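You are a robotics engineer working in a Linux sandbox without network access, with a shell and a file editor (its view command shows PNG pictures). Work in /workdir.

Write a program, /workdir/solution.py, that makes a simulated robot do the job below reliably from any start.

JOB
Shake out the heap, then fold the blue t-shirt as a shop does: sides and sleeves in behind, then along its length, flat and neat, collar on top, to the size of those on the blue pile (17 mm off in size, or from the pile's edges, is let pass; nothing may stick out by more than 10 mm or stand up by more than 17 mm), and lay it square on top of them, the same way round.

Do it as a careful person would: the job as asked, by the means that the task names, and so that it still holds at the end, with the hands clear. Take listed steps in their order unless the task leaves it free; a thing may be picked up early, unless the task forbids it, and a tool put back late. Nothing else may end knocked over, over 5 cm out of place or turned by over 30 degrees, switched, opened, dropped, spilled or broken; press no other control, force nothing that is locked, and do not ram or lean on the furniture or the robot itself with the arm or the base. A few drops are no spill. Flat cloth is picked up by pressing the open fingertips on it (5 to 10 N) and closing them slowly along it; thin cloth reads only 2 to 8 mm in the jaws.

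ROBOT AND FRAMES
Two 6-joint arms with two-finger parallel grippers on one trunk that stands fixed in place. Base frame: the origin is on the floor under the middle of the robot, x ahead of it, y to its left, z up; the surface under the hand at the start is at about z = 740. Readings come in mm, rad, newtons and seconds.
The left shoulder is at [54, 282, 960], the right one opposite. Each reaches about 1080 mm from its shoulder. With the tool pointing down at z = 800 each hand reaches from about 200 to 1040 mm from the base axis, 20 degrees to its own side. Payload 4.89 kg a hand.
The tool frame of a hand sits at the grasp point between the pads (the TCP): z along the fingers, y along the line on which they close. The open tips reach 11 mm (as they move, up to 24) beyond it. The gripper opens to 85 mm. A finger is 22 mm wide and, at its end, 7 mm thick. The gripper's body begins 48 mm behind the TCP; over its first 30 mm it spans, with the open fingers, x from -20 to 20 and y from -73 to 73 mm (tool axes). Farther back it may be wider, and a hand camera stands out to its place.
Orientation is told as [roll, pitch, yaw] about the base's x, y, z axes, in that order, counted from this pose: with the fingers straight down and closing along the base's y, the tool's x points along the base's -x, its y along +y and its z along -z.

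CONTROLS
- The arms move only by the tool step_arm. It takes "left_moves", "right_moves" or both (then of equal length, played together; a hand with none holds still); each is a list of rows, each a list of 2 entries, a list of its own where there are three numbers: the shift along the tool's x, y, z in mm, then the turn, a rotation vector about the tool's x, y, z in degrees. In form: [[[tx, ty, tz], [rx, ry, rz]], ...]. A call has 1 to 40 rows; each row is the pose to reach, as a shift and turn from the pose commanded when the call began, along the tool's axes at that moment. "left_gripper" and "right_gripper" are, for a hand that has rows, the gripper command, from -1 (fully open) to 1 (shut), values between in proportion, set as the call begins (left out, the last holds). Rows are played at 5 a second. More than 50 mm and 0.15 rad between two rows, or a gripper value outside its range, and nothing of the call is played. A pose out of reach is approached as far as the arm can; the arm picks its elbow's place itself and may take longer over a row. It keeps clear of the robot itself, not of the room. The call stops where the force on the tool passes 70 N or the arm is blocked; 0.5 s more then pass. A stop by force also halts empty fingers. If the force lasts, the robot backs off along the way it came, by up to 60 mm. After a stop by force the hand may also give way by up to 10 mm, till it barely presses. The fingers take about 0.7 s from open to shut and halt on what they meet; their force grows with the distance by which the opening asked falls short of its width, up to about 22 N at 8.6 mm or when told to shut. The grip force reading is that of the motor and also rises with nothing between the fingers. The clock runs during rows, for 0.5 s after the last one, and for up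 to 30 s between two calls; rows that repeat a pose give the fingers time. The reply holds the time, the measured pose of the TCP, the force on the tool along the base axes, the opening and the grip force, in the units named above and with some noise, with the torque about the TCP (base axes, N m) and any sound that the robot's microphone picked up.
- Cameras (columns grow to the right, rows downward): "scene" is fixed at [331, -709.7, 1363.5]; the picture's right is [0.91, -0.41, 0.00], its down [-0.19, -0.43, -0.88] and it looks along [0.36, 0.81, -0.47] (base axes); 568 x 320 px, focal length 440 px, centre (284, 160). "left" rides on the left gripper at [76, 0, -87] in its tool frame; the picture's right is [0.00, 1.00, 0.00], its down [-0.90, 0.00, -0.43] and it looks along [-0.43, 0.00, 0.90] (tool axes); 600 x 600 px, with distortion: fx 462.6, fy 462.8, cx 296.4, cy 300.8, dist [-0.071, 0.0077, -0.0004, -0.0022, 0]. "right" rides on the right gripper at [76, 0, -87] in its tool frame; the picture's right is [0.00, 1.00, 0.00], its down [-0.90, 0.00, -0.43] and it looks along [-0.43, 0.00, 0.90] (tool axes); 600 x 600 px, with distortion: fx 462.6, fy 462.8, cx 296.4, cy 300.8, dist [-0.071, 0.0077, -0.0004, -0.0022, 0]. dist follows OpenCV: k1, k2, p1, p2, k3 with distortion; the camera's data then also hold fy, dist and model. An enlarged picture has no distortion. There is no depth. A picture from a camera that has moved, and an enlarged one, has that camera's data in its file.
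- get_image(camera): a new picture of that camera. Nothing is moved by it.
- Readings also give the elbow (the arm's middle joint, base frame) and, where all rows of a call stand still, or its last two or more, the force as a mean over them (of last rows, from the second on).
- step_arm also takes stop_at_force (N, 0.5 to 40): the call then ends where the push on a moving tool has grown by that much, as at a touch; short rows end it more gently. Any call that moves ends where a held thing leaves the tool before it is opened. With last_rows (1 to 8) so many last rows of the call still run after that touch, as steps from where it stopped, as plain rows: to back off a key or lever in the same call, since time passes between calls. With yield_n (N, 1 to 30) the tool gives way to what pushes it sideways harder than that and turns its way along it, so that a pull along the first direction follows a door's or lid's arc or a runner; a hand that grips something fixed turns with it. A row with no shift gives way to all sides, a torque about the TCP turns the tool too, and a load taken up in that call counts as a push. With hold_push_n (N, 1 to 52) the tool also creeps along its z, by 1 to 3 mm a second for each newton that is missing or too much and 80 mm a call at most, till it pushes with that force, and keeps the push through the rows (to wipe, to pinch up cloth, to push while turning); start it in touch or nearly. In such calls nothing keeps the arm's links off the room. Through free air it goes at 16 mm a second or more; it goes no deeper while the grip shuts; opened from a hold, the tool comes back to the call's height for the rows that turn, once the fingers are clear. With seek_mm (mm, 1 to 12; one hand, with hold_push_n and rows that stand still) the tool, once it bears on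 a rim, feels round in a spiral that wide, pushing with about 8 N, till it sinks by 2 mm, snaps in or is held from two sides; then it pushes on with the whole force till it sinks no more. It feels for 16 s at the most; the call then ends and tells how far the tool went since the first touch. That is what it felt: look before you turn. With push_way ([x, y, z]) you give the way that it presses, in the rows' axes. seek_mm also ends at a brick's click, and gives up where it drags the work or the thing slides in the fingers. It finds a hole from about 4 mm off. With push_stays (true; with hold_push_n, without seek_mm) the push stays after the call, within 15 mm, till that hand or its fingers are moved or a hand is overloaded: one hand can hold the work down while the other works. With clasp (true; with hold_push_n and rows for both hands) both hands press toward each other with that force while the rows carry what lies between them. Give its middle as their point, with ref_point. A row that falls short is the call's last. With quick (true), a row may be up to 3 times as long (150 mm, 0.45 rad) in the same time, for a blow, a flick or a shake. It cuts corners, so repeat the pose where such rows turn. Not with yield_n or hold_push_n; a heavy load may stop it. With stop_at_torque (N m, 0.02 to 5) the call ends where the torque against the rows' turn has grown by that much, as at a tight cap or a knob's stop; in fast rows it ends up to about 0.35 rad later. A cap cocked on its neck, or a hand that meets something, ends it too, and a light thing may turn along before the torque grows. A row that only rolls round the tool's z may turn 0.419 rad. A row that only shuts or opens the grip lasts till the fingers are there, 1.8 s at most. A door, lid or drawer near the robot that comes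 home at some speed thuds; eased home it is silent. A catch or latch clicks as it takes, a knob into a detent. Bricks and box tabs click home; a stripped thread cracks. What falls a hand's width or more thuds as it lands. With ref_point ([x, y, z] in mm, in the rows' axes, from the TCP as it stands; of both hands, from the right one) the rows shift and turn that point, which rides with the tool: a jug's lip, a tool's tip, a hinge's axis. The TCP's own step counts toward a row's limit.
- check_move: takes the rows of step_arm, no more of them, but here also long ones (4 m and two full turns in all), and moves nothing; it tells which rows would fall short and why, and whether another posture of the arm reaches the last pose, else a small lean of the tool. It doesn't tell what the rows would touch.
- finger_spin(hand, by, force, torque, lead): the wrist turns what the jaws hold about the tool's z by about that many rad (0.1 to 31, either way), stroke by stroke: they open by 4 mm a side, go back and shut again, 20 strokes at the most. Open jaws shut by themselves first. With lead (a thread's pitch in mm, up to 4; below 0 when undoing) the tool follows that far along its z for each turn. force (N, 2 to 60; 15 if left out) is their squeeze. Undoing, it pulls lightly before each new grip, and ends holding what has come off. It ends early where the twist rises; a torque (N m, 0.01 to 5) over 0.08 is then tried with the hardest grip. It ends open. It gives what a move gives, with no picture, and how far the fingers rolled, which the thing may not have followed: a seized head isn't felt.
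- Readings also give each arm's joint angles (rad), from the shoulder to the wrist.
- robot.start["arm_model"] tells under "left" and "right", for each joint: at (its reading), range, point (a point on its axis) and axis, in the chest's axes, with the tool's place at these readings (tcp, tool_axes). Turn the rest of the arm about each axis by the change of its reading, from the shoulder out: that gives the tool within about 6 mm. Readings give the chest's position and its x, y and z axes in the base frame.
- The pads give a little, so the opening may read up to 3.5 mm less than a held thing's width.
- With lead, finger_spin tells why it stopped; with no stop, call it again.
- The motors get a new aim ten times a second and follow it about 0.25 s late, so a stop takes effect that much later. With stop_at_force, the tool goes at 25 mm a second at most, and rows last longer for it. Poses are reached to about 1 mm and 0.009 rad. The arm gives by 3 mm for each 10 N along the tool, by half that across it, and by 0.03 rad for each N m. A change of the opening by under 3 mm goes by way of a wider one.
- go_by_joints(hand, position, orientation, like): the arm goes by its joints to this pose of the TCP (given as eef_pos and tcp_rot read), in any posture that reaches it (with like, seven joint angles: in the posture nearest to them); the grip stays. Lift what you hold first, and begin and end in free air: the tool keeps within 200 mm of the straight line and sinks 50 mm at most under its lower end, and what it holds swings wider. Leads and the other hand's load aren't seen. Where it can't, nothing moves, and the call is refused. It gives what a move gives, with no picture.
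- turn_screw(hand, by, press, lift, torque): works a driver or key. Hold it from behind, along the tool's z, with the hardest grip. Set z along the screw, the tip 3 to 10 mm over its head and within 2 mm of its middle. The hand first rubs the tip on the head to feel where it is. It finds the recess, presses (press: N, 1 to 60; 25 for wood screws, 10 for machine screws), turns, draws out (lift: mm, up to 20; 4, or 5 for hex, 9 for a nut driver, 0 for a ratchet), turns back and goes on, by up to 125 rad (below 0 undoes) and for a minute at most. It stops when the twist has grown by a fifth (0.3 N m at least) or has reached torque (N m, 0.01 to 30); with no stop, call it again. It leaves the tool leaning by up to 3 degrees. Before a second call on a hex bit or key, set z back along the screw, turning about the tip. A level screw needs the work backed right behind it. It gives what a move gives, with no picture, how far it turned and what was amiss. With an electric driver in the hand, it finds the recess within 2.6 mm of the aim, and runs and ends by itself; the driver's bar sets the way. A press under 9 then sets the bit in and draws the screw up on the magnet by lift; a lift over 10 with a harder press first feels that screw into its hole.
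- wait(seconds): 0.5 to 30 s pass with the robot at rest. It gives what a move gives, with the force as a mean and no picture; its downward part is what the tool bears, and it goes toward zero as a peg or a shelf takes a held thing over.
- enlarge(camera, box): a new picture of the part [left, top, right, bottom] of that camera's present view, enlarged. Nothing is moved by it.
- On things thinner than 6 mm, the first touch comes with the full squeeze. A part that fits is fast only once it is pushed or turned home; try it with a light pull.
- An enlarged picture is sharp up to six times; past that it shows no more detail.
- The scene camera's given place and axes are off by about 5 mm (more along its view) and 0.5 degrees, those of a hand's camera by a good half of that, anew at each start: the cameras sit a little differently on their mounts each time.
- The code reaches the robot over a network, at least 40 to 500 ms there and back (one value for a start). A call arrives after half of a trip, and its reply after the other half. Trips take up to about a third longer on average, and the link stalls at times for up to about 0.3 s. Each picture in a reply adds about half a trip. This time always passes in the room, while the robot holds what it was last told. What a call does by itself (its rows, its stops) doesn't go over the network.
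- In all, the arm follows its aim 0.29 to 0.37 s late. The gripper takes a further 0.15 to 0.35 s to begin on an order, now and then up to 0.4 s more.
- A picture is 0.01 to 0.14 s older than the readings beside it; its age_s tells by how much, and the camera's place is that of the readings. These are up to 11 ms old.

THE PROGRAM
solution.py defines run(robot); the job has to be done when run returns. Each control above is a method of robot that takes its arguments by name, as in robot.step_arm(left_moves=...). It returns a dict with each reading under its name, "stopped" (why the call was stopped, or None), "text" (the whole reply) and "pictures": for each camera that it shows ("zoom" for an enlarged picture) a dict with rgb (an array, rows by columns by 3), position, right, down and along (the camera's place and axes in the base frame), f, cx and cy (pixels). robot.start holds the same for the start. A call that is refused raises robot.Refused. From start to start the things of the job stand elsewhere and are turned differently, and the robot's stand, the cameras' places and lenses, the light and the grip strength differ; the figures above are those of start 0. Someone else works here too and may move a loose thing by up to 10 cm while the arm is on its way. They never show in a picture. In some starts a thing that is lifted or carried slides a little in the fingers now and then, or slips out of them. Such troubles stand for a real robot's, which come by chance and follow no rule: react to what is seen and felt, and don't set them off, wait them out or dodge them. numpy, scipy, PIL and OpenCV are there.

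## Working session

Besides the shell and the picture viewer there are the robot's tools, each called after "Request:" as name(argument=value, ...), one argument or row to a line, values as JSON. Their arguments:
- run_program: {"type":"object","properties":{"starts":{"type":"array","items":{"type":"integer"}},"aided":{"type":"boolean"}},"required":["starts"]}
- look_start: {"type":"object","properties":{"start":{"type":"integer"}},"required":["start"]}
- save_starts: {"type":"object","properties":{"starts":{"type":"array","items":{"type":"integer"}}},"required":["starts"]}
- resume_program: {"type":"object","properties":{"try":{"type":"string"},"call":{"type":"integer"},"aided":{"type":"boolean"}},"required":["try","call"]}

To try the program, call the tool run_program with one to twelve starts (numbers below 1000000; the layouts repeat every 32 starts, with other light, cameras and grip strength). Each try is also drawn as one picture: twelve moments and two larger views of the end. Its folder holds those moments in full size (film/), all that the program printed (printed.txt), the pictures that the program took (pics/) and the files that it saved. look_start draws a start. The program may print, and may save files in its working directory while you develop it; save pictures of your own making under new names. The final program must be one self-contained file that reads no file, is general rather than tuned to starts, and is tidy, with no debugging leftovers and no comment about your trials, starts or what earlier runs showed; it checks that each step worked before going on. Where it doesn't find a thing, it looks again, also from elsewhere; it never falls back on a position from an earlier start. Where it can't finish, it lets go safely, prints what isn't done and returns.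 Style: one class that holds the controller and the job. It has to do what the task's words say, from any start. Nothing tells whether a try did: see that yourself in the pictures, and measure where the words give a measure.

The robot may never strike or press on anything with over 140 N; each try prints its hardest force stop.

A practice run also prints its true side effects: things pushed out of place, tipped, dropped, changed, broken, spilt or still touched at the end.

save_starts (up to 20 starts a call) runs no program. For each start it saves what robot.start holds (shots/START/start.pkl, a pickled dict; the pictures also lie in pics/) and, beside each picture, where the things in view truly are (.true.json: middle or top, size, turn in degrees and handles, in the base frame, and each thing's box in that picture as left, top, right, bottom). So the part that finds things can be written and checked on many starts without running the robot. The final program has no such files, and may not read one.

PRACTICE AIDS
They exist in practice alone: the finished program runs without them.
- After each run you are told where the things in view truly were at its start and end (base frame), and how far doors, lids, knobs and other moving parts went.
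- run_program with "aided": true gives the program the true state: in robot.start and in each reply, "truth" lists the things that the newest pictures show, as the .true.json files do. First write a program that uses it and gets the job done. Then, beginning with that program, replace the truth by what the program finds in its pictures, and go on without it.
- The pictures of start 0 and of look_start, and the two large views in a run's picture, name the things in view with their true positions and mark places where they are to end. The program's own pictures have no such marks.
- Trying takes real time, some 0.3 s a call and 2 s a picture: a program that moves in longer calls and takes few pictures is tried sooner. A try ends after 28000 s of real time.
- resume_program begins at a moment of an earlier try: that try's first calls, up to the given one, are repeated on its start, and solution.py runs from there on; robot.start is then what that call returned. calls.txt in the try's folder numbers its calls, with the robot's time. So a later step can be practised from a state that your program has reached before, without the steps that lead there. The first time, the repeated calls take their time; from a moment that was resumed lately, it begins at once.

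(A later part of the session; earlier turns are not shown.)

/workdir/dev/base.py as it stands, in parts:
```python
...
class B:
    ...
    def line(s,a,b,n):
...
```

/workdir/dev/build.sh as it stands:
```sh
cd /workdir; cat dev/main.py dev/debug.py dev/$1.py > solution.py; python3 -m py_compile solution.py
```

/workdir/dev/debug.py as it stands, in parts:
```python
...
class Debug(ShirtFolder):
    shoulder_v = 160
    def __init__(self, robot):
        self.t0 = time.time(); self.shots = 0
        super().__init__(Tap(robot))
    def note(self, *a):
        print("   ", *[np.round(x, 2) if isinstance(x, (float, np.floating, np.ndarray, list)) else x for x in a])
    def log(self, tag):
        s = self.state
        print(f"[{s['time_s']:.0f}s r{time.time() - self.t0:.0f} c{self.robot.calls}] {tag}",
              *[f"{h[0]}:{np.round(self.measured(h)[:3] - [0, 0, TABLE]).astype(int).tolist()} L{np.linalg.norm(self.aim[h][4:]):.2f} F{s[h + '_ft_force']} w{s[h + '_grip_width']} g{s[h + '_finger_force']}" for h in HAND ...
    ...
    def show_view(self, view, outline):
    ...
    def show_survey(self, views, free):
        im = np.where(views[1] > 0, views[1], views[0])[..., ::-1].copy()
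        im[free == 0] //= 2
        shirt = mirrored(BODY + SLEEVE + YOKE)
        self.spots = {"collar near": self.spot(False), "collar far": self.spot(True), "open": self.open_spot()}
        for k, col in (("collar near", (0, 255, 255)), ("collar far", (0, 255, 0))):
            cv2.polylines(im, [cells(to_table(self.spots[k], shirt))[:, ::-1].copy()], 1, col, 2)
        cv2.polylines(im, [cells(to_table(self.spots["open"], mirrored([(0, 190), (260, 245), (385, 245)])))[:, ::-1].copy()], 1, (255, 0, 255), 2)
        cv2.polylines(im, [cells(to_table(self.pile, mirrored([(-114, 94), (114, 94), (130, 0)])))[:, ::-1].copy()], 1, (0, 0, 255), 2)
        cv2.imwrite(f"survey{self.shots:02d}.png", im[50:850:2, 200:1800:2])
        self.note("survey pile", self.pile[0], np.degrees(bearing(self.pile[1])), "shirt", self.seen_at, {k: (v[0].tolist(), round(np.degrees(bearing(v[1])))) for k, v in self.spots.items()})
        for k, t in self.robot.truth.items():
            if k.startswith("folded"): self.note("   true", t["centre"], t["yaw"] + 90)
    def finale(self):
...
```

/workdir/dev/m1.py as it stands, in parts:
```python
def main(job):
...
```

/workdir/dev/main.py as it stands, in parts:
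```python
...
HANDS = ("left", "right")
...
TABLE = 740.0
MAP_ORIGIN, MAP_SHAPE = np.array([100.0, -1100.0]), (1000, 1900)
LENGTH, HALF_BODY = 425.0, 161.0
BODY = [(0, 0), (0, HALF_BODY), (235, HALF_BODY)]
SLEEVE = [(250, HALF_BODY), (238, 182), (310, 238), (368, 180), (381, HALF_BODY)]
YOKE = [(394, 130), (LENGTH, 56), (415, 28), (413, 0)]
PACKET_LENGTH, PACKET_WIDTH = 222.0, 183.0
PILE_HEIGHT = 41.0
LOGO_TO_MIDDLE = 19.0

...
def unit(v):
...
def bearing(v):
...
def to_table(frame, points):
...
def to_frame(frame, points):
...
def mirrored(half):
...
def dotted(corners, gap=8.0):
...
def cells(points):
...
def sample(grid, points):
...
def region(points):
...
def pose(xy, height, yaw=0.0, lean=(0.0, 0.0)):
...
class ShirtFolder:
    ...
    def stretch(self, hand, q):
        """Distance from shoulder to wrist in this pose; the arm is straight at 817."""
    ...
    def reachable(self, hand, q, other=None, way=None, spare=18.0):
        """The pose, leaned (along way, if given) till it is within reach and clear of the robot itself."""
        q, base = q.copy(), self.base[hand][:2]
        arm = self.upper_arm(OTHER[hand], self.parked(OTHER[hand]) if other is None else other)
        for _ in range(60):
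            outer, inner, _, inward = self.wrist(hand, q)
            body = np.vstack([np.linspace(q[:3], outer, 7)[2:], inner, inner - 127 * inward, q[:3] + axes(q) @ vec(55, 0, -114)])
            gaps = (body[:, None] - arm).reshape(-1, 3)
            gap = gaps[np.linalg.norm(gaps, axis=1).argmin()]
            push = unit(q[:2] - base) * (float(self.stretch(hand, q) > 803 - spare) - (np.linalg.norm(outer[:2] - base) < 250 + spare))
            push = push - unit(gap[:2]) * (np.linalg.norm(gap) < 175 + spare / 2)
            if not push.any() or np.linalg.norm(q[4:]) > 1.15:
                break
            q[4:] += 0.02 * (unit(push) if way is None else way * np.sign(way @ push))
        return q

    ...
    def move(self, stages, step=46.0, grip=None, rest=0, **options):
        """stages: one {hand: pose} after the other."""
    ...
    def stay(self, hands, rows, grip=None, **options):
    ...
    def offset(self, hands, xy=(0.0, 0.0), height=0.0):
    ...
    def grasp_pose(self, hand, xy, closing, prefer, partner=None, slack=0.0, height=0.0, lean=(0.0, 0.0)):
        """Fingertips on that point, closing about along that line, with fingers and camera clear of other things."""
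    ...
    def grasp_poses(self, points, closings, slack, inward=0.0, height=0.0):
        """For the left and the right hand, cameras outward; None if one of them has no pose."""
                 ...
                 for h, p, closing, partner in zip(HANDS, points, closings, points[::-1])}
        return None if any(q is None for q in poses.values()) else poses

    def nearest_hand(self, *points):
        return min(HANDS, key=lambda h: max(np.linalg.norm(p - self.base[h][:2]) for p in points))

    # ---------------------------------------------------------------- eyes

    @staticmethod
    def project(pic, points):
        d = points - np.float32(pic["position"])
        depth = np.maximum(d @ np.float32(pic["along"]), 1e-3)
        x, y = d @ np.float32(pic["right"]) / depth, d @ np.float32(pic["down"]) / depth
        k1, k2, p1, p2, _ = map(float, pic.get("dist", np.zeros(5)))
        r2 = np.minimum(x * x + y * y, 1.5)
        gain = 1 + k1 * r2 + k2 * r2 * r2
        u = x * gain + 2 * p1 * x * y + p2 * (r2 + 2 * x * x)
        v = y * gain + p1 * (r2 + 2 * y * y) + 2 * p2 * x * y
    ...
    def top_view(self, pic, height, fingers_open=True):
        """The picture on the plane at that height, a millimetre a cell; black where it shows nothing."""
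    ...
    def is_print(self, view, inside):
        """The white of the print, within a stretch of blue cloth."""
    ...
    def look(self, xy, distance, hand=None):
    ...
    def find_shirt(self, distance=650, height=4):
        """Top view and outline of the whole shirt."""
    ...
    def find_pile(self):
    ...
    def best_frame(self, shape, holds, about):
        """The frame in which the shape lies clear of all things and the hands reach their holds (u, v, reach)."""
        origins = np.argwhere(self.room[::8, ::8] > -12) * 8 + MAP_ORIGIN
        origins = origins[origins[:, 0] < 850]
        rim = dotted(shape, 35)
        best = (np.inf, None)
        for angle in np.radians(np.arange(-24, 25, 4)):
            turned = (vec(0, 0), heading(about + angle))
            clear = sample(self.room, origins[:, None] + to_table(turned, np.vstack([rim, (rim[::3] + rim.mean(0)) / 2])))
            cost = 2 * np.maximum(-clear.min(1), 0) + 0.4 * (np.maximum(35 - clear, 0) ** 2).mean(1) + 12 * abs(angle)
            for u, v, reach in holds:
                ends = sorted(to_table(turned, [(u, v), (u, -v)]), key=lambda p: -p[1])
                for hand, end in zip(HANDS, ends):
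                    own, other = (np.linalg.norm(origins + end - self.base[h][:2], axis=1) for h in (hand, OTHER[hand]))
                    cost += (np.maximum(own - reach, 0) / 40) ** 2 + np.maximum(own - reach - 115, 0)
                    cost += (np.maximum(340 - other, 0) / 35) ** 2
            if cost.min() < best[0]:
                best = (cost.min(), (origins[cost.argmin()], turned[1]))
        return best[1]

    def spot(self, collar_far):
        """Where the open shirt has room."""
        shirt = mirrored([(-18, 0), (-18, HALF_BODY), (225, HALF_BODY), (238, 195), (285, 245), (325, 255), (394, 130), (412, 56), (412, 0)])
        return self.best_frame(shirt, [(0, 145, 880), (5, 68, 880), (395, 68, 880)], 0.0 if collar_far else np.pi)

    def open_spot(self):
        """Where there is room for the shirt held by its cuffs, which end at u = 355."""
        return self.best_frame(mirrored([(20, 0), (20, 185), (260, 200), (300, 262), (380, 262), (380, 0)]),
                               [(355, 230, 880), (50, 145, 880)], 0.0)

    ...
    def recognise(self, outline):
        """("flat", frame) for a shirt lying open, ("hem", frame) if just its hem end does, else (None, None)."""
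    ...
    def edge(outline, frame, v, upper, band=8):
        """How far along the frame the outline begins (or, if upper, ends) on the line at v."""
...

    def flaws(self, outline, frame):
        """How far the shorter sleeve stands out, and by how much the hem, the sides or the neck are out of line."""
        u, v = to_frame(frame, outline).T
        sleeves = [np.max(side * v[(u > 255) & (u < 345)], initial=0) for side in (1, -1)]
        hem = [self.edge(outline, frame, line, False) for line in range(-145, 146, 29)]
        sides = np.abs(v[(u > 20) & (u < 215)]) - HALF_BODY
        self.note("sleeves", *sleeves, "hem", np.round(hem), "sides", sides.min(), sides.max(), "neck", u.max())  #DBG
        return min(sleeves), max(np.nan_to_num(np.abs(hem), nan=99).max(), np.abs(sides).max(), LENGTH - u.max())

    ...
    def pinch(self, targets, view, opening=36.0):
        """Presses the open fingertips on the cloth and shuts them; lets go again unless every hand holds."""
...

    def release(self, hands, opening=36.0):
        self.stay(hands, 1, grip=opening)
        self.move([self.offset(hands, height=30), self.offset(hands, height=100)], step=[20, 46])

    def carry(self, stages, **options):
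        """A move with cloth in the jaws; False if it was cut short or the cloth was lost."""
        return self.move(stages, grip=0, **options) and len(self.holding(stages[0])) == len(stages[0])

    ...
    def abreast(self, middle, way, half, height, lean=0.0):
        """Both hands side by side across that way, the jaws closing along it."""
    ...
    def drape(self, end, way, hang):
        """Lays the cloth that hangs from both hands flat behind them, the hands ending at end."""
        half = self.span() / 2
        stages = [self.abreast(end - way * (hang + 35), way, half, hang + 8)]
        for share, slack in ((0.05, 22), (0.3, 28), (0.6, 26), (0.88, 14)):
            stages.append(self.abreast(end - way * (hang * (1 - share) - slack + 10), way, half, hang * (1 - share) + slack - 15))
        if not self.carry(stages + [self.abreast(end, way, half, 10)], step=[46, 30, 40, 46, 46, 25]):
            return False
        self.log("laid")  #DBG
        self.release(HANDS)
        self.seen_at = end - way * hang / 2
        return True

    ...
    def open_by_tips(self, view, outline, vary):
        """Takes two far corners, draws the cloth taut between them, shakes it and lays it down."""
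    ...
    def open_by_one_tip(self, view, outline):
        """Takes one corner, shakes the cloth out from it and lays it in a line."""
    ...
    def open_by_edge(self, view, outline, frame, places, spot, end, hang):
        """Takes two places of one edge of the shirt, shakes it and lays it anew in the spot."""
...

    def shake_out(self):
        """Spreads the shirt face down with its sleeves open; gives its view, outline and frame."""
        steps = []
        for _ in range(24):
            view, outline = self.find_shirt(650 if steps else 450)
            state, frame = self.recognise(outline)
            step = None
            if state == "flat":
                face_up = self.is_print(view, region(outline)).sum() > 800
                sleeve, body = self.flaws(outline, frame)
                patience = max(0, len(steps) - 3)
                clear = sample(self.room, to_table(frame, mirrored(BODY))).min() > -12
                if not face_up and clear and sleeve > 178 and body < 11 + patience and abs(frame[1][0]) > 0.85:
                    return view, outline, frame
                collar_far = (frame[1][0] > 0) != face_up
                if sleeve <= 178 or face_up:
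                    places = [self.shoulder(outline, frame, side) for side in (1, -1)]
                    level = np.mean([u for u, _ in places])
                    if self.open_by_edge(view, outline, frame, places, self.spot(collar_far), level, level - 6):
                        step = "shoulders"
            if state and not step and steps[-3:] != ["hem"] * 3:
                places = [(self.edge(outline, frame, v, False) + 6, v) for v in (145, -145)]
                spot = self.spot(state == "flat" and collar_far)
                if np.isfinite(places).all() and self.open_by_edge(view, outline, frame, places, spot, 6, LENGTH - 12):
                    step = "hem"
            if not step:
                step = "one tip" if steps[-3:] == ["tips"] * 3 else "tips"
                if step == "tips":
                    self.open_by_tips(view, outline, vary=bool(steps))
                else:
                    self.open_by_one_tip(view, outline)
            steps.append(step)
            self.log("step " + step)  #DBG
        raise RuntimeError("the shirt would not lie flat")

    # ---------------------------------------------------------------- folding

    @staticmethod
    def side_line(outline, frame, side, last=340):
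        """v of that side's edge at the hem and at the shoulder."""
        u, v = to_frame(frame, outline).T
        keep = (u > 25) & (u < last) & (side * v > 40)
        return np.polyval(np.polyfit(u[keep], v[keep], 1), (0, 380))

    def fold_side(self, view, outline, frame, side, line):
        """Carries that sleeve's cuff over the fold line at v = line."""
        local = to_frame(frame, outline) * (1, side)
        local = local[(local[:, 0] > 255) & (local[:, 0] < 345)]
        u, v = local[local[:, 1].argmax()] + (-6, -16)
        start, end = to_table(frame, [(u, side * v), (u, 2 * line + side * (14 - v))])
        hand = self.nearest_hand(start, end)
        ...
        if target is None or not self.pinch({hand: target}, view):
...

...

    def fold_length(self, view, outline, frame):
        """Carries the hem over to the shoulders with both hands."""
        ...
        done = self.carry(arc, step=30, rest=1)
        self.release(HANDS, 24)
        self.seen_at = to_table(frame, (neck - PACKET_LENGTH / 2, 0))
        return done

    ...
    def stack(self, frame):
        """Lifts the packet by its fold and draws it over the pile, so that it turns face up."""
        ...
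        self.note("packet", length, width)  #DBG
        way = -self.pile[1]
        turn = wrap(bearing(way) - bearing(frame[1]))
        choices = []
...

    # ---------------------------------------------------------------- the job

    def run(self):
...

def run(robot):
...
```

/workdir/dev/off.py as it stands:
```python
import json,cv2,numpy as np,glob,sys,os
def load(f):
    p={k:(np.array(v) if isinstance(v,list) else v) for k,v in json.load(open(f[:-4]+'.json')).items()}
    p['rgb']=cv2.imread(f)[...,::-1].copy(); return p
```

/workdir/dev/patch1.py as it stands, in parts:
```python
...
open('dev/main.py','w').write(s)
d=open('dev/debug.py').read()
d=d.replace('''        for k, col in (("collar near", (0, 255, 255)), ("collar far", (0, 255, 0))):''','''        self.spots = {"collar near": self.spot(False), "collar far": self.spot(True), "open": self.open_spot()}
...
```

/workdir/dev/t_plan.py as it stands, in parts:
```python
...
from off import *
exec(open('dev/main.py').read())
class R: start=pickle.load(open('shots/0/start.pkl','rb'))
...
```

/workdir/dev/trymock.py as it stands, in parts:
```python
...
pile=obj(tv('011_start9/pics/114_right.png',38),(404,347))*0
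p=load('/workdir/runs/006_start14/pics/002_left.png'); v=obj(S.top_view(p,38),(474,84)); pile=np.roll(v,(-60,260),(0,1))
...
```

```bash
cd /workdir; cp dev/main.py dev/main_v2.py; python3 - <<'E'
import re
s=open('dev/main.py').read()
def sub(a,b):
    global s
    assert s.count(a)==1,(s.count(a),a)
    s=s.replace(a,b)
def cut(a,b,new):
    global s
    i,j=s.index(a),s.index(b); assert i<j
    s=s[:i]+new+s[j:]
sub("LOGO_TO_MIDDLE = 19.0","LOGO_TO_MIDDLE = 22.0")
sub("""            push = unit(q[:2] - base) * (float(self.stretch(hand, q) > 803 - spare) - (np.linalg.norm(outer[:2] - base) < 250 + spare))
""","""            cramped = np.linalg.norm(outer[:2] - base) < np.interp(q[2] - TABLE, (40, 120), (284, 250)) + spare
            push = unit(q[:2] - base) * (float(self.stretch(hand, q) > 803 - spare) - cramped)
""")
cut("    def spot(self, collar_far):","    def open_spot(self):",'''    def folding_spot(self):
        """Where the open shirt has room, its collar toward the robot."""
        shirt = mirrored([(-18, 0), (-18, HALF_BODY), (225, HALF_BODY), (238, 195), (285, 245), (325, 255), (394, 130), (412, 56), (412, 0)])
        return self.best_frame(shirt, [(5, 68, 880), (395, 68, 880), (385, 145, 880), (-30, 145, 920)], np.pi)

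    def passing_spot(self):
        """Where the shirt can be laid by its hem, to be taken by its shoulders next."""
        shirt = mirrored([(25, 0), (25, HALF_BODY), (235, HALF_BODY), (270, 205), (350, 205), (394, 130), (412, 56), (412, 0)])
        return self.best_frame(shirt, [(0, 145, 900), (385, 145, 880), (450, 145, 900)], np.pi)

''')
cut("    def flaws(self, outline, frame):","    @staticmethod\n    def tips",'''    def flaws(self, view, outline, frame):
        """How much of the worse sleeve is missing, and by how much the hem or the sides are out of line."""
        u, v = to_frame(frame, outline).T
        inside = to_frame(frame, np.argwhere(region(outline)) + MAP_ORIGIN)
        areas = [np.sum(side * inside[:, 1] > HALF_BODY + 4) for side in (1, -1)]
        reach = [np.max(side * v[(u > 255) & (u < 365)], initial=0) for side in (1, -1)]
        hem = [self.edge(outline, frame, line, False) for line in range(-145, 146, 29)]
        sides = np.abs(v[(u > 20) & (u < 215)]) - HALF_BODY
        yoke = [self.edge(outline, frame, line, True) for line in (-130, -95, -56, 0, 56, 95, 130)]  #DBG
        self.note("sleeves", areas, reach, "hem", np.round(hem), "sides", sides.min(), sides.max(), "yoke", np.round(yoke))  #DBG
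        return min(areas), max(np.nan_to_num(np.abs(hem), nan=99).max(), np.abs(sides).max())

''')
cut("    def release(self, hands","    def carry(self",'''    def release(self, hands, opening=36.0, onward=(0.0, 0.0)):
        """Opens the jaws and lifts them, first brushing the pinched edge flat in the way onward."""
        self.stay(hands, 1, grip=opening)
        self.move([self.offset(hands, onward, 3), self.offset(hands, onward, 30), self.offset(hands, onward, 100)], step=[10, 20, 46])

''')
sub("""        if not self.carry(stages + [self.abreast(end, way, half, 10)], step=[46, 30, 40, 46, 46, 25]):
""","""        free = sample(self.room, to_table((end, way), [(25, half), (25, -half)])).min() > 0
        if not self.carry(stages + [self.abreast(end, way, half, 10 if free else 45)], step=[46, 30, 40, 46, 46, 25]):
""")
cut("    def shake_out(self):","    # ---------------------------------------------------------------- folding",'''    def shake_out(self):
        """Spreads the shirt face down, collar near and sleeves open; gives its view, outline and frame."""
        steps = []
        for _ in range(24):
            view, outline = self.find_shirt(650 if steps else 450)
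            state, frame = self.recognise(outline)
            step = None
            if state == "flat":
                face_up = self.is_print(view, region(outline)).sum() > 800
                sleeve, body = self.flaws(view, outline, frame)
                clear = sample(self.room, to_table(frame, mirrored(BODY))).min() > -12
                patience = steps.count("shoulders")
                if not face_up and clear and frame[1][0] < -0.85 and patience >= self.lays and body < 11 + 2 * patience:
                    return view, outline, frame
                if face_up != (frame[1][0] > 0):
                    state = None
                    steps += ["tips"] * 3
                else:
                    places = [self.shoulder(outline, frame, side) for side in (1, -1)]
                    level = np.mean([u for u, _ in places])
                    self.note("shoulders", np.array(places).ravel())  #DBG
                    if self.open_by_edge(view, outline, frame, places, self.folding_spot(), level, level - 6):
                        step = "shoulders"
            if state and not step and steps[-3:] != ["hem"] * 3:
                places = [(self.edge(outline, frame, v, False) + 6, v) for v in (145, -145)]
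                if np.isfinite(places).all() and self.open_by_edge(view, outline, frame, places, self.passing_spot(), 6, LENGTH - 12):
                    step = "hem"
            if not step:
                step = "one tip" if steps[-3:] == ["tips"] * 3 else "tips"
                if step == "tips":
                    self.open_by_tips(view, outline, vary=bool(steps))
                else:
                    self.open_by_one_tip(view, outline)
            steps.append(step)
            self.log("step " + step)  #DBG
        raise RuntimeError("the shirt would not lie flat")

''')
cut("    def fold_side(self, view","    def fold_length(self",'''    def turn_over(self, view, frame, place, line, landing):
        """Carries that place of an edge to its mirror image beyond the fold line at v = line."""
        u, v = place
        start, end = to_table(frame, [(u, v), (u, 2 * line - v + np.sign(v) * self.short)])
        hand = self.nearest_hand(start, end)
        target = self.grasp_pose(hand, start, end - start, 0.0, slack=0.9)
        if target is None or not self.pinch({hand: target}, view, self.gather):
            return False
        rise = 0.35 * np.linalg.norm(end - start)
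        arc = [{hand: self.reachable(hand, pose(start + (end - start) * share, rise * up + low, target[3]))}
               for share, up, low in ((0.12, 0.5, 2), (0.4, 1, 4), (0.6, 1, 6), (0.85, 0.45, landing), (1, 0, landing))]
        done = self.carry(arc, step=30, rest=1)
        self.release([hand], 18, 26 * unit(end - start))
        return done

    def fold_side(self, view, outline, frame, side, line):
        """Folds that side in along v = line: first the corner of the hem, then the sleeve."""
        local = to_frame(frame, outline) * (1, side)
        corner = (self.edge(outline, frame, side * 140, False) + 14, side * (local[(local[:, 0] > 15) & (local[:, 0] < 50), 1].max() - 7))
        if not self.turn_over(view, frame, corner, line, 14):
            return False
        view, outline = self.find_shirt(600, 6)
        local = to_frame(frame, outline) * (1, side)
        local = local[(local[:, 0] > 255) & (local[:, 0] < 365)]
        u, v = local[local[:, 1].argmax()] + (-6, -12)
        self.note("corner", corner, "cuff", u, v)  #DBG
        return self.turn_over(view, frame, (u, side * v), line, 16 if side > 0 else 22)

    def profile(self, outline, frame, last=400):  #DBG
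        u, v = to_frame(frame, outline).T  #DBG
        rows = [v[np.abs(u - a) < 5] for a in range(15, last, 40)]  #DBG
        self.note("profile", np.array([r.max() if len(r) else 0 for r in rows]).round(), np.array([r.min() if len(r) else 0 for r in rows]).round())  #DBG

    def fold_sides(self, view, outline, frame):
        """Folds both sides and sleeves in; gives the strip's view, outline and frame."""
        if not self.fold_side(view, outline, frame, 1, PACKET_WIDTH / 2):
            return None
        view, outline = self.find_shirt(600, 6)
        first = self.side_line(outline, frame, 1)
        self.note("first side", first)  #DBG
        self.profile(outline, frame)  #DBG
        if not self.fold_side(view, outline, frame, -1, first.mean() - PACKET_WIDTH):
            return None
        view, outline = self.find_shirt(600, 6)
        first, second = (self.side_line(outline, frame, side) for side in (1, -1))
        self.note("sides", first, second, "widths", first - second)  #DBG
        self.profile(outline, frame)  #DBG
        hem, shoulder = to_table(frame, np.stack([(0, 380), (first + second) / 2], 1))
        return view, outline, (hem, unit(shoulder - hem))

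''')
sub("""        self.release(HANDS, 24)
        self.seen_at = to_table(frame, (neck""","""        self.release(HANDS, 20, 24 * way)
        self.seen_at = to_table(frame, (neck""")
cut("        way = -self.pile[1]\n","    # ---------------------------------------------------------------- the job",'''        self.profile(outline, frame, 220)  #DBG
        half = PACKET_WIDTH / 2 - 24
        points = sorted(to_table(frame, [(self.edge(outline, frame, v, False) + 10, v) for v in (half, -half)]), key=lambda p: -p[1])
        targets = self.grasp_poses(points, [frame[1]] * 2, 0.0, 0.15, 8)
        if not targets or not self.pinch(targets, view, 46):
            return False
        way = -self.pile[1]

        def over(u, height):
            return self.abreast(to_table(self.pile, (u, 0)), way, half + 1, height, 0.15)

        rise = [self.abreast(to_table(frame, (u, 0)), frame[1], half + 1, z, 0.15) for u, z in ((35, 80), (110, 185), (150, 285))]
        if not self.carry(rise + [over(165, 285), over(160, 235)], step=35, rest=1):
            return False
        end = 12 - length / 2
        if not self.carry([over(70, 205), over(0, 150), over(end + 45, 92), over(end + 20, 70), over(end, 60)], step=22, rest=1):
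            return False
        self.log("on pile")  #DBG
        self.release(HANDS, 30)
        pic = self.look(self.pile[0], 420, hand)
        self.show_view(self.top_view(pic, PILE_HEIGHT + 14), to_table(self.pile, dotted(mirrored([(-114, 0), (-114, 94), (114, 94), (114, 0)]))))  #DBG
        return True

''')
open('dev/main.py','w').write(s)
d=open('dev/debug.py').read()
d=d.replace('''    shoulder_v = 160
''','''    shoulder_v = 160; lays = 1; short = 10; gather = 30
''')
d=d.replace('"collar near": self.spot(False), "collar far": self.spot(True)','"collar near": self.folding_spot(), "collar far": self.passing_spot()')
open('dev/debug.py','w').write(d)
E
cat dev/t_plan.py; cat dev/trymock.py
```

```text
import sys,pickle,time; sys.path.insert(0,'dev')
from off import *
exec(open('dev/main.py').read())
class R: start=pickle.load(open('shots/0/start.pkl','rb'))
ims=[]
for s in (0,2,5,7,9,13,14,15):
    J=ShirtFolder(R); fs=sorted(glob.glob(f'runs/013_start{s}/pics/*t.png'))[2:4]
    pics=dict(zip(HANDS,[load(f) for f in fs]))
    J.move=lambda *a,**k:True; J.picture=lambda h:pics[h]; V=[]; J.show_survey=lambda v,f:V.extend(v)
    J.find_pile(); t=time.time()
    sp=[J.spot(False),J.spot(True),J.open_spot()]
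    im=np.where(V[1]>0,V[1],V[0])[...,::-1].copy(); im[J.room<=0]//=3
    for f,sh,col in zip(sp,[mirrored(BODY+SLEEVE+YOKE)]*2+[mirrored([(50,160),(280,160),(355,245)])],[(0,255,255),(0,255,0),(255,0,255)]):
        cv2.polylines(im,[cells(to_table(f,sh))[:,::-1].copy()],1,col,2)
    ims.append(im[100:800:2,200:1750:2])
    print(s,[(f[0].tolist(),round(np.degrees(bearing(f[1])))) for f in sp],round(time.time()-t,1))
    for f in sp[:2]:
        o=[]
        for u,v,inw in ((6,145,0),(374,165,0),(6,68,.15),(400,68,.15)):
            g=J.grasp_poses(sorted(to_table(f,[(u,v),(u,-v)]),key=lambda p:-p[1]),[f[1]]*2,0.3,inw)
            o.append(None if g is None else [(round(q[3],1),round(np.linalg.norm(q[4:]),2)) for q in g.values()])
        print('    ',str(o).replace('np.float64',''))
cv2.imwrite('view/s.png',np.vstack([np.hstack(ims[i:i+2]) for i in (0,2,4,6)]))
import sys,os; sys.path.insert(0,'/workdir/dev')
from mock import *
os.makedirs('/tmp/m',exist_ok=True); os.chdir('/tmp/m')
out=sys.stdout
exec(open('/workdir/solution.py').read().replace('sys.stdout = open("log.txt", "w", buffering=1)',''))
S=ShirtFolder.__new__(ShirtFolder)
def tv(f,h=4): return S.top_view(load('/workdir/runs/'+f),h)
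def obj(view,near):
    o=min(outlines(S.is_blue(view),6000),key=lambda o:np.linalg.norm(o.mean(0)-near)); return view*region(o)[...,None].astype('u1')
import glob
def picsof(r): return [f[len('/workdir/runs/'):] for f in sorted(glob.glob(f'/workdir/runs/{r}/pics/*.png')) if 'scene' not in f]
base=np.zeros((*MAP_SHAPE,3),'u1'); base[:]=(110,115,100); base[152:865,0:1660]=(150,105,72)
base[185:570,400:762]=(230,225,200); base[615:760,835:1000]=(220,190,70); base[635:760,1070:1350]=(170,50,50)
pile=obj(tv('011_start9/pics/114_right.png',38),(404,347))*0
p=load('/workdir/runs/006_start14/pics/002_left.png'); v=obj(S.top_view(p,38),(474,84)); pile=np.roll(v,(-60,260),(0,1))
P6=picsof('006_start9'); print(P6)
seq=[obj(tv(P6[-5]),(711,397)),obj(tv(P6[-2]),(450,-50)),obj(tv(picsof('007_start9')[-1]),(500,-50)),obj(tv(picsof('009_start9')[-2]),(500,-50))]
def poly(pts):
    im=np.zeros_like(base); im[region(to_table((vec(690,-50),vec(-1,0)),pts))]=(60,100,160); return im
seq.append(poly(mirrored(BODY+SLEEVE+YOKE)))
half=np.array(BODY+SLEEVE+YOKE,float)
seq.append(poly(np.vstack([[(0,0),(0,90),(410,90),(425,56)],half[::-1]*(1,-1)])))
seq.append(poly(mirrored([(0,90),(410,90),(425,56),(413,0)])))
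seq.append(poly(mirrored([(204,90),(410,90),(425,56),(413,0)])))
seq.append(base*0)
def world(n):
    s=seq[min(n,len(seq)-1)]; return np.where(s.any(-1,keepdims=True),s,base),pile
run(Mock(world))
```

```bash
cd /workdir; cat > dev/t_plan.py <<'E'
import sys,pickle,time; sys.path.insert(0,'dev')
from off import *
exec(open('dev/main.py').read())
class R: start=pickle.load(open('shots/0/start.pkl','rb'))
ims=[]
for s in (0,2,37,39,41,13,14,10):
    J=ShirtFolder(R); fs=sorted(glob.glob(f'runs/016_start{s}/pics/*t.png'))[2:4]
    pics=dict(zip(HANDS,[load(f) for f in fs]))
    J.move=lambda *a,**k:True; J.picture=lambda h:pics[h]; V=[]; J.show_survey=lambda v,f:V.extend(v)
    J.find_pile(); t=time.time()
    sp=[J.folding_spot(),J.passing_spot(),J.open_spot()]
    im=np.where(V[1]>0,V[1],V[0])[...,::-1].copy(); im[J.room<=0]//=2
    for f,sh,col in zip(sp,[mirrored(BODY+SLEEVE+YOKE)]*2+[mirrored([(50,160),(280,160),(355,245)])],[(0,255,255),(0,255,0),(255,0,255)]):
        cv2.polylines(im,[cells(to_table(f,sh))[:,::-1].copy()],1,col,2)
    ims.append(im[60:760:2,200:1750:2])
    print(s,[(f[0].tolist(),round(np.degrees(bearing(f[1])))) for f in sp],round(time.time()-t,1),'start of hem lay',to_table(sp[1],(454,-145)).round())
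    for f,L in ((sp[0],((6,145,0),(380,150,0),(6,68,.15),(400,68,.15),(215,68,.15))),(sp[1],((380,150,0),))):
        o=[]
        for u,v,inw in L:
            g=J.grasp_poses(sorted(to_table(f,[(u,v),(u,-v)]),key=lambda p:-p[1]),[f[1]]*2,0.3,inw)
            o.append(None if g is None else [(round(q[3],1),round(np.linalg.norm(q[4:]),2)) for q in g.values()])
        print('    ',str(o).replace('np.float64',''))
cv2.imwrite('view/s.png',np.vstack([np.hstack(ims[i:i+2]) for i in (0,2,4,6)]))
E
python3 dev/t_plan.py
```

```text
0 [([708.0, -396.0], -168), ([724.0, -420.0], 180), ([292.0, -420.0], 0)] 1.2 start of hem lay [ 270. -275.]
     [[((-1.4), (0.04)), ((1.8), (0.0))], [((-1.1), (0.04)), ((1.8), (0.0))], [((-1.4), (0.35)), ((1.8), (0.15))], [((-1.4), (0.35)), ((1.8), (0.15))], [((-1.4), (0.15)), ((1.8), (0.15))]]
     [[((-1.6), (0.06)), ((1.6), (0.0))]]
2 [([740.0, -388.0], -164), ([780.0, -388.0], -168), ([324.0, -460.0], 0)] 1.2 start of hem lay [ 306. -341.]
     [[((-1.3), (0.1)), ((1.9), (0.0))], [((-1.0), (0.12)), ((1.9), (0.0))], [((-1.3), (0.41)), ((1.9), (0.15))], [((-1.0), (0.07)), ((1.9), (0.15))], [((-1.3), (0.15)), ((1.9), (0.15))]]
     [[((-1.4), (0.1)), ((1.8), (0.0))]]
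37 [([692.0, -44.0], -156), ([708.0, -212.0], 172), ([292.0, -132.0], 0)] 1.2 start of hem lay [279.  -5.]
     [[((-1.2), (0.0)), ((2.0), (0.0))], [((-0.9), (0.0)), ((2.0), (0.0))], [((-1.2), (0.15)), ((2.3), (0.15))], [((-1.2), (0.15)), ((2.0), (0.15))], [((-1.2), (0.15)), ((2.0), (0.15))]]
     [[((-1.7), (0.0)), ((1.4), (0.12))]]
39 [([652.0, -300.0], -164), ([660.0, -388.0], 172), ([244.0, -340.0], -4)] 1.5 start of hem lay [ 231. -181.]
     [[((-1.3), (0.0)), ((1.9), (0.0))], [((-1.6), (0.5)), ((1.6), (0.0))], [((-1.3), (0.15)), ((1.9), (0.15))], [((-1.0), (0.08)), ((1.9), (0.37))], [((-1.3), (0.15)), ((1.9), (0.15))]]
     [[((-1.7), (0.0)), ((1.4), (0.7))]]
41 [([692.0, -100.0], 168), ([708.0, -44.0], 176), ([284.0, -20.0], 0)] 1.3 start of hem lay [265. 132.]
     [[((-1.8), (0.0)), ((1.4), (0.0))], [((-1.8), (0.0)), ((1.1), (0.0))], [((-1.8), (0.15)), ((1.4), (0.15))], [((-1.8), (0.15)), ((1.4), (0.15))], [((-1.8), (0.15)), ((1.4), (0.15))]]
     [[((-1.6), (0.0)), ((1.5), (0.0))]]
13 [([660.0, -340.0], -168), ([668.0, -420.0], 172), ([252.0, -364.0], -4)] 1.4 start of hem lay [ 239. -213.]
     [[((-1.4), (0.0)), ((1.8), (0.0))], None, [((-1.4), (0.15)), ((1.8), (0.15))], [((-1.4), (0.11)), ((1.8), (0.37))], [((-1.4), (0.15)), ((1.8), (0.15))]]
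     [[((-1.7), (0.04)), ((1.4), (0.5))]]
14 [([748.0, -244.0], -164), ([756.0, -292.0], 180), ([332.0, -284.0], 0)] 1.2 start of hem lay [ 302. -147.]
     [[((-1.3), (0.0)), ((1.9), (0.0))], [((-1.0), (0.0)), ((1.9), (0.0))], [((-1.3), (0.15)), ((1.9), (0.15))], [((-1.0), (0.15)), ((1.9), (0.15))], [((-1.3), (0.15)), ((1.9), (0.15))]]
     [[((-1.6), (0.0)), ((1.6), (0.0))]]
10 [([652.0, -236.0], -168), ([660.0, -276.0], 180), ([236.0, -284.0], 0)] 1.4 start of hem lay [ 206. -131.]
     [[((-1.4), (0.0)), ((1.8), (0.0))], [((-1.4), (0.1)), ((1.8), (0.3))], [((-1.4), (0.15)), ((1.8), (0.15))], [((-1.1), (0.05)), ((1.5), (0.54))], [((-1.4), (0.15)), ((1.8), (0.15))]]
     [[((-1.6), (0.0)), ((1.9), (0.54))]]
```

View /workdir/view/s.png

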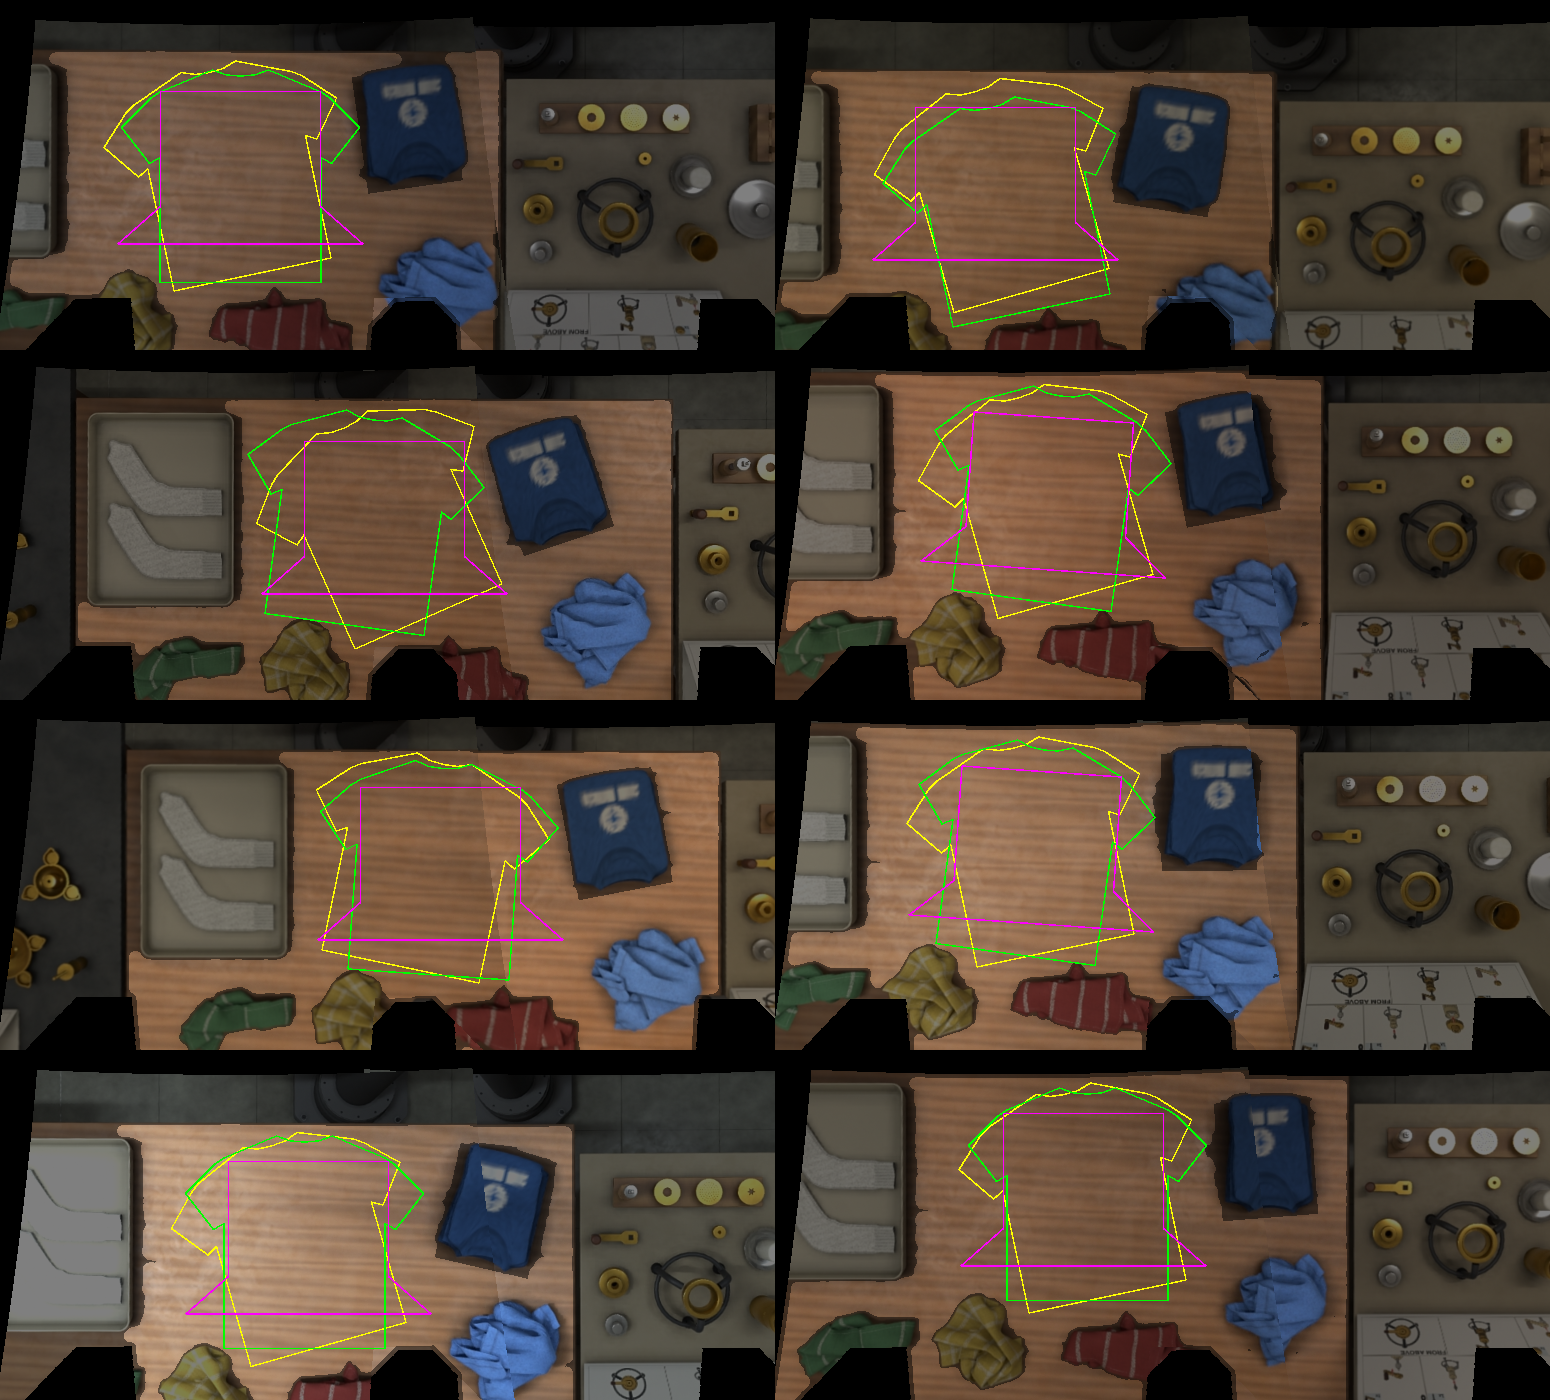

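```bash
cd /workdir; python3 - <<'E'
s=open('dev/main.py').read()
a='''            if cost.min() < best[0]:
                best = (cost.min(), (origins[cost.argmin()], turned[1]))
'''
b='''            frame, cost = (origins[cost.argmin()], turned[1]), cost.min()
            for u, v, _ in holds * int(cost < best[0]):
                ends = sorted(to_table(frame, [(u, v), (u, -v)]), key=lambda p: -p[1])
                cost += 15 * max(q[4:] @ q[4:] for q in self.abreast(np.mean(ends, 0), frame[1], v, 0).values())
            if cost < best[0]:
                best = (cost, frame)
'''
assert a in s
s=s.replace(a,b).replace("+ 12 * abs(angle)","+ 16 * abs(angle)")
open('dev/main.py','w').write(s)
E
python3 dev/t_plan.py
cat > dev/m1.py <<'E'
def main(job):
    log = job.log
    t0 = job.state["time_s"]
    def limited(tag):
        log(tag)
        if tag.startswith("step") and job.state["time_s"] > t0 + 300: raise RuntimeError("time")
    job.log = limited
    job.shoulder_v = 145
    job.run()
    job.finale()
E
bash dev/build.sh m1; python3 dev/trymock.py 2>&1 | tail -40 | cut -c1-220
```

```text
0 [([708.0, -396.0], -168), ([740.0, -396.0], -176), ([292.0, -420.0], 0)] 2.0 start of hem lay [ 277. -283.]
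     [[((-1.4), (0.04)), ((1.8), (0.0))], [((-1.1), (0.04)), ((1.8), (0.0))], [((-1.4), (0.35)), ((1.8), (0.15))], [((-1.4), (0.35)), ((1.8), (0.15))], [((-1.4), (0.15)), ((1.8), (0.15))]]
     [[((-1.5), (0.0)), ((1.6), (0.0))]]
2 [([740.0, -388.0], -164), ([780.0, -388.0], -168), ([324.0, -460.0], 0)] 1.8 start of hem lay [ 306. -341.]
     [[((-1.3), (0.1)), ((1.9), (0.0))], [((-1.0), (0.12)), ((1.9), (0.0))], [((-1.3), (0.41)), ((1.9), (0.15))], [((-1.0), (0.07)), ((1.9), (0.15))], [((-1.3), (0.15)), ((1.9), (0.15))]]
     [[((-1.4), (0.1)), ((1.8), (0.0))]]
37 [([692.0, -44.0], -156), ([700.0, -188.0], 176), ([292.0, -132.0], 0)] 1.5 start of hem lay [257. -12.]
     [[((-1.2), (0.0)), ((2.0), (0.0))], [((-0.9), (0.0)), ((2.0), (0.0))], [((-1.2), (0.15)), ((2.3), (0.15))], [((-1.2), (0.15)), ((2.0), (0.15))], [((-1.2), (0.15)), ((2.0), (0.15))]]
     [[((-1.6), (0.0)), ((1.5), (0.14))]]
39 [([652.0, -300.0], -164), ([660.0, -364.0], 176), ([236.0, -356.0], 0)] 1.9 start of hem lay [ 217. -188.]
     [[((-1.3), (0.0)), ((1.9), (0.0))], [((-1.6), (0.5)), ((1.6), (0.0))], [((-1.3), (0.15)), ((1.9), (0.15))], [((-1.0), (0.08)), ((1.9), (0.37))], [((-1.3), (0.15)), ((1.9), (0.15))]]
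     [[((-1.6), (0.02)), ((1.5), (0.6))]]
41 [([692.0, -100.0], 168), ([708.0, -44.0], 176), ([284.0, -20.0], 0)] 1.4 start of hem lay [265. 132.]
     [[((-1.8), (0.0)), ((1.4), (0.0))], [((-1.8), (0.0)), ((1.1), (0.0))], [((-1.8), (0.15)), ((1.4), (0.15))], [((-1.8), (0.15)), ((1.4), (0.15))], [((-1.8), (0.15)), ((1.4), (0.15))]]
     [[((-1.6), (0.0)), ((1.5), (0.0))]]
13 [([660.0, -340.0], -168), ([668.0, -420.0], 172), ([252.0, -364.0], -4)] 2.0 start of hem lay [ 239. -213.]
     [[((-1.4), (0.0)), ((1.8), (0.0))], None, [((-1.4), (0.15)), ((1.8), (0.15))], [((-1.4), (0.11)), ((1.8), (0.37))], [((-1.4), (0.15)), ((1.8), (0.15))]]
     [[((-1.7), (0.04)), ((1.4), (0.5))]]
14 [([748.0, -244.0], -164), ([756.0, -292.0], 180), ([332.0, -284.0], 0)] 1.6 start of hem lay [ 302. -147.]
     [[((-1.3), (0.0)), ((1.9), (0.0))], [((-1.0), (0.0)), ((1.9), (0.0))], [((-1.3), (0.15)), ((1.9), (0.15))], [((-1.0), (0.15)), ((1.9), (0.15))], [((-1.3), (0.15)), ((1.9), (0.15))]]
     [[((-1.6), (0.0)), ((1.6), (0.0))]]
10 [([652.0, -236.0], -168), ([676.0, -252.0], -176), ([236.0, -284.0], 0)] 1.8 start of hem lay [ 213. -139.]
     [[((-1.4), (0.0)), ((1.8), (0.0))], [((-1.4), (0.1)), ((1.8), (0.3))], [((-1.4), (0.15)), ((1.8), (0.15))], [((-1.1), (0.05)), ((1.5), (0.54))], [((-1.4), (0.15)), ((1.8), (0.15))]]
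     [[((-1.5), (0.0)), ((1.6), (0.52))]]
    changed right 0.0 0.0
[75s r11 c44] pinched l:[342, 82, 4] L0.00 F[0, 0, 6] w3 g20 r:[343, -208, 4] L0.00 F[0, 0, 6] w3 g20
    SHORT c 46 touch 
[79s r11 c46] taut 320 l:[628, 140, 448] L0.00 F[0, 0, 0] w3 g20 r:[628, -180, 448] L0.00 F[0, 0, 0] w3 g20
[87s r11 c49] laid l:[305, 137, 10] L0.00 F[0, 0, 0] w3 g20 r:[305, -177, 10] L0.00 F[0, 0, 0] w3 g20
[90s r11 c51] step shoulders l:[305, 137, 110] L0.00 F[0, 0, 0] w36.0 g20 r:[305, -177, 110] L0.00 F[0, 0, 0] w36.0 g20
    view 4 c 53 origin [179.0, -350.0]
    fit 0.97 0.97
    sleeves [3902 4439] [214.02 229.73] hem [-5. -5. -2.  1. 10.  7.  5.  3.  2.  1.  1.] sides -8.69 0.09 yoke [383. 398. 413. 418. 421. 405. 387.]
    changed right 0.0 0.0
[101s r13 c58] pinched l:[430, 500, 400] L0.00 F[0, 0, 0] w30.000000000000004 g20 r:[670, -213, 4] L0.00 F[0, 0, 6] w3 g20
    view 5 c 63 origin [178.0, -350.0]
    corner (np.float64(12.676602148234384), np.float64(147.9885127510676)) cuff 294.84 217.19
    changed right 0.0 0.0
[116s r14 c68] pinched l:[430, 500, 400] L0.00 F[0, 0, 0] w30.000000000000004 g20 r:[386, -275, 4] L0.00 F[0, 0, 6] w3 g20
    view 6 c 73 origin [178.0, -276.0]
    first side [73.78 83.79]
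    profile [74. 75. 77. 78. 79. 80. 80. 82. 83. 84.] [-176. -175. -174. -172. -171. -170. -205. -234. -226. -183.]
    changed left 0.0 0.0
[133s r15 c78] pinched l:[676, 104, 4] L0.00 F[0, 0, 6] w3 g20 r:[430, -500, 400] L0.00 F[0, 0, 0] w30.000000000000004 g20
    view 7 c 83 origin [178.0, -350.0]
    corner (np.float64(15.5470707399395), np.float64(-169.26652890562355)) cuff 249.54 87.13
    changed left 0.0 0.0
[150s r16 c88] pinched l:[440, 28, 4] L0.00 F[0, 0, 6] w3 g20 r:[430, -500, 400] L0.00 F[0, 0, 0] w30.000000000000004 g20
    view 8 c 93 origin [76.0, -350.0]
    sides [41.83 93.23] [ -42.99 -113.68] widths [ 84.81 206.91]
    profile [ 0.  0.  0.  0.  0. 80. 80. 82. 83. 84.] [   0.    0.    0.    0.    0. -100.  -99.  -98.  -97.  -96.]
    changed left 0.0 0.0
    changed right 0.0 0.0
[167s r18 c99] pinched l:[480, 15, 8] L0.15 F[0, 0, 6] w3 g20 r:[480, -124, 8] L0.15 F[0, 0, 6] w3 g20
    hem fold [197.49 204.7 ] 424.02 181.94
    pile [417.93 349.52] -12.85
Traceback (most recent call last):
  File "<string>", line 989, in run
  File "<string>", line 1001, in main
  File "<string>", line 902, in run
  File "<string>", line 870, in stack
  File "<string>", line 951, in show_view
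AttributeError: 'NoneType' object has no attribute 'min'
[180s r19 c106] end l:[421, -49, 295] L0.23 F[0, 0, 0] w85.0 g20 r:[430, -500, 400] L0.00 F[0, 0, 0] w85.0 g20
```

Request:
resume_program(
  try="runs/016_start0",
  call=41,
  aided=true,
)

```text
start 0: the program ran to its end; ended at 315 s after 102 calls; force stops 0; side effects: none; picture: runs/017_start0/film.png
truly, at the start (base frame, mm): blue t-shirt middle [725.0, -27.0, 768.0], its own corners (two of the hem, then the upper outer ends) [[663.0, -6.0, 742.0], [687.0, -94.0, 742.0], [716.0, -123.0, 741.0], [686.0, 58.0, 741.0]], the middle of its top edge [824.0, -53.0, 742.0], 20% lying open; three-legged press stand middle [588.0, 325.0, 787.0], turned -90.0 degrees; brass press cap middle [574.0, 175.0, 757.0], turned 90.0 degrees; steel piston middle [659.0, 180.0, 755.0], turned 90.0 degrees; leaflet middle [833.0, 325.0, 873.0], turned -90.0 degrees; press crank middle [484.0, 176.0, 765.0], turned -90.0 degrees; threaded spindle middle [394.0, 200.0, 796.0], turned 90.0 degrees; brass thumb nut middle [474.0, 385.0, 747.0], turned 90.0 degrees; wide-holed die middle [394.0, 279.0, 763.0], turned 90.0 degrees; rice dough roll middle [509.0, 480.0, 771.0], turned 90.0 degrees; fine-holed die middle [394.0, 361.0, 763.0], turned 90.0 degrees; wooden die board middle [394.0, 325.0, 758.0], turned -90.0 degrees; small steel saucer middle [509.0, 480.0, 745.0], turned 90.0 degrees; star die middle [394.0, 443.0, 763.0], turned 90.0 degrees; red tea towel middle [809.0, -341.0, 760.0], its own corners [[735.0, -352.0, 741.0], [830.0, -455.0, 741.0], [864.0, -275.0, 767.0], [818.0, -196.0, 741.0]], 19% lying open; tiffin fork middle [456.0, 618.0, 811.0], turned -90.0 degrees
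truly, at the end (base frame, mm): blue t-shirt middle [389.0, -92.0, 793.0], its own corners (two of the hem, then the upper outer ends) [[476.0, -34.0, 789.0], [481.0, -169.0, 792.0], [408.0, -88.0, 799.0], [403.0, -141.0, 788.0]], the middle of its top edge [507.0, -66.0, 783.0], 31% lying open; tiffin fork middle [456.0, 618.0, 811.0], turned -90.0 degrees; wooden cutlery block middle [424.0, 620.0, 758.0], turned -90.0 degrees; fine-holed die middle [394.0, 361.0, 763.0], turned 90.0 degrees; three-legged press stand middle [588.0, 325.0, 787.0], turned -90.0 degrees
```

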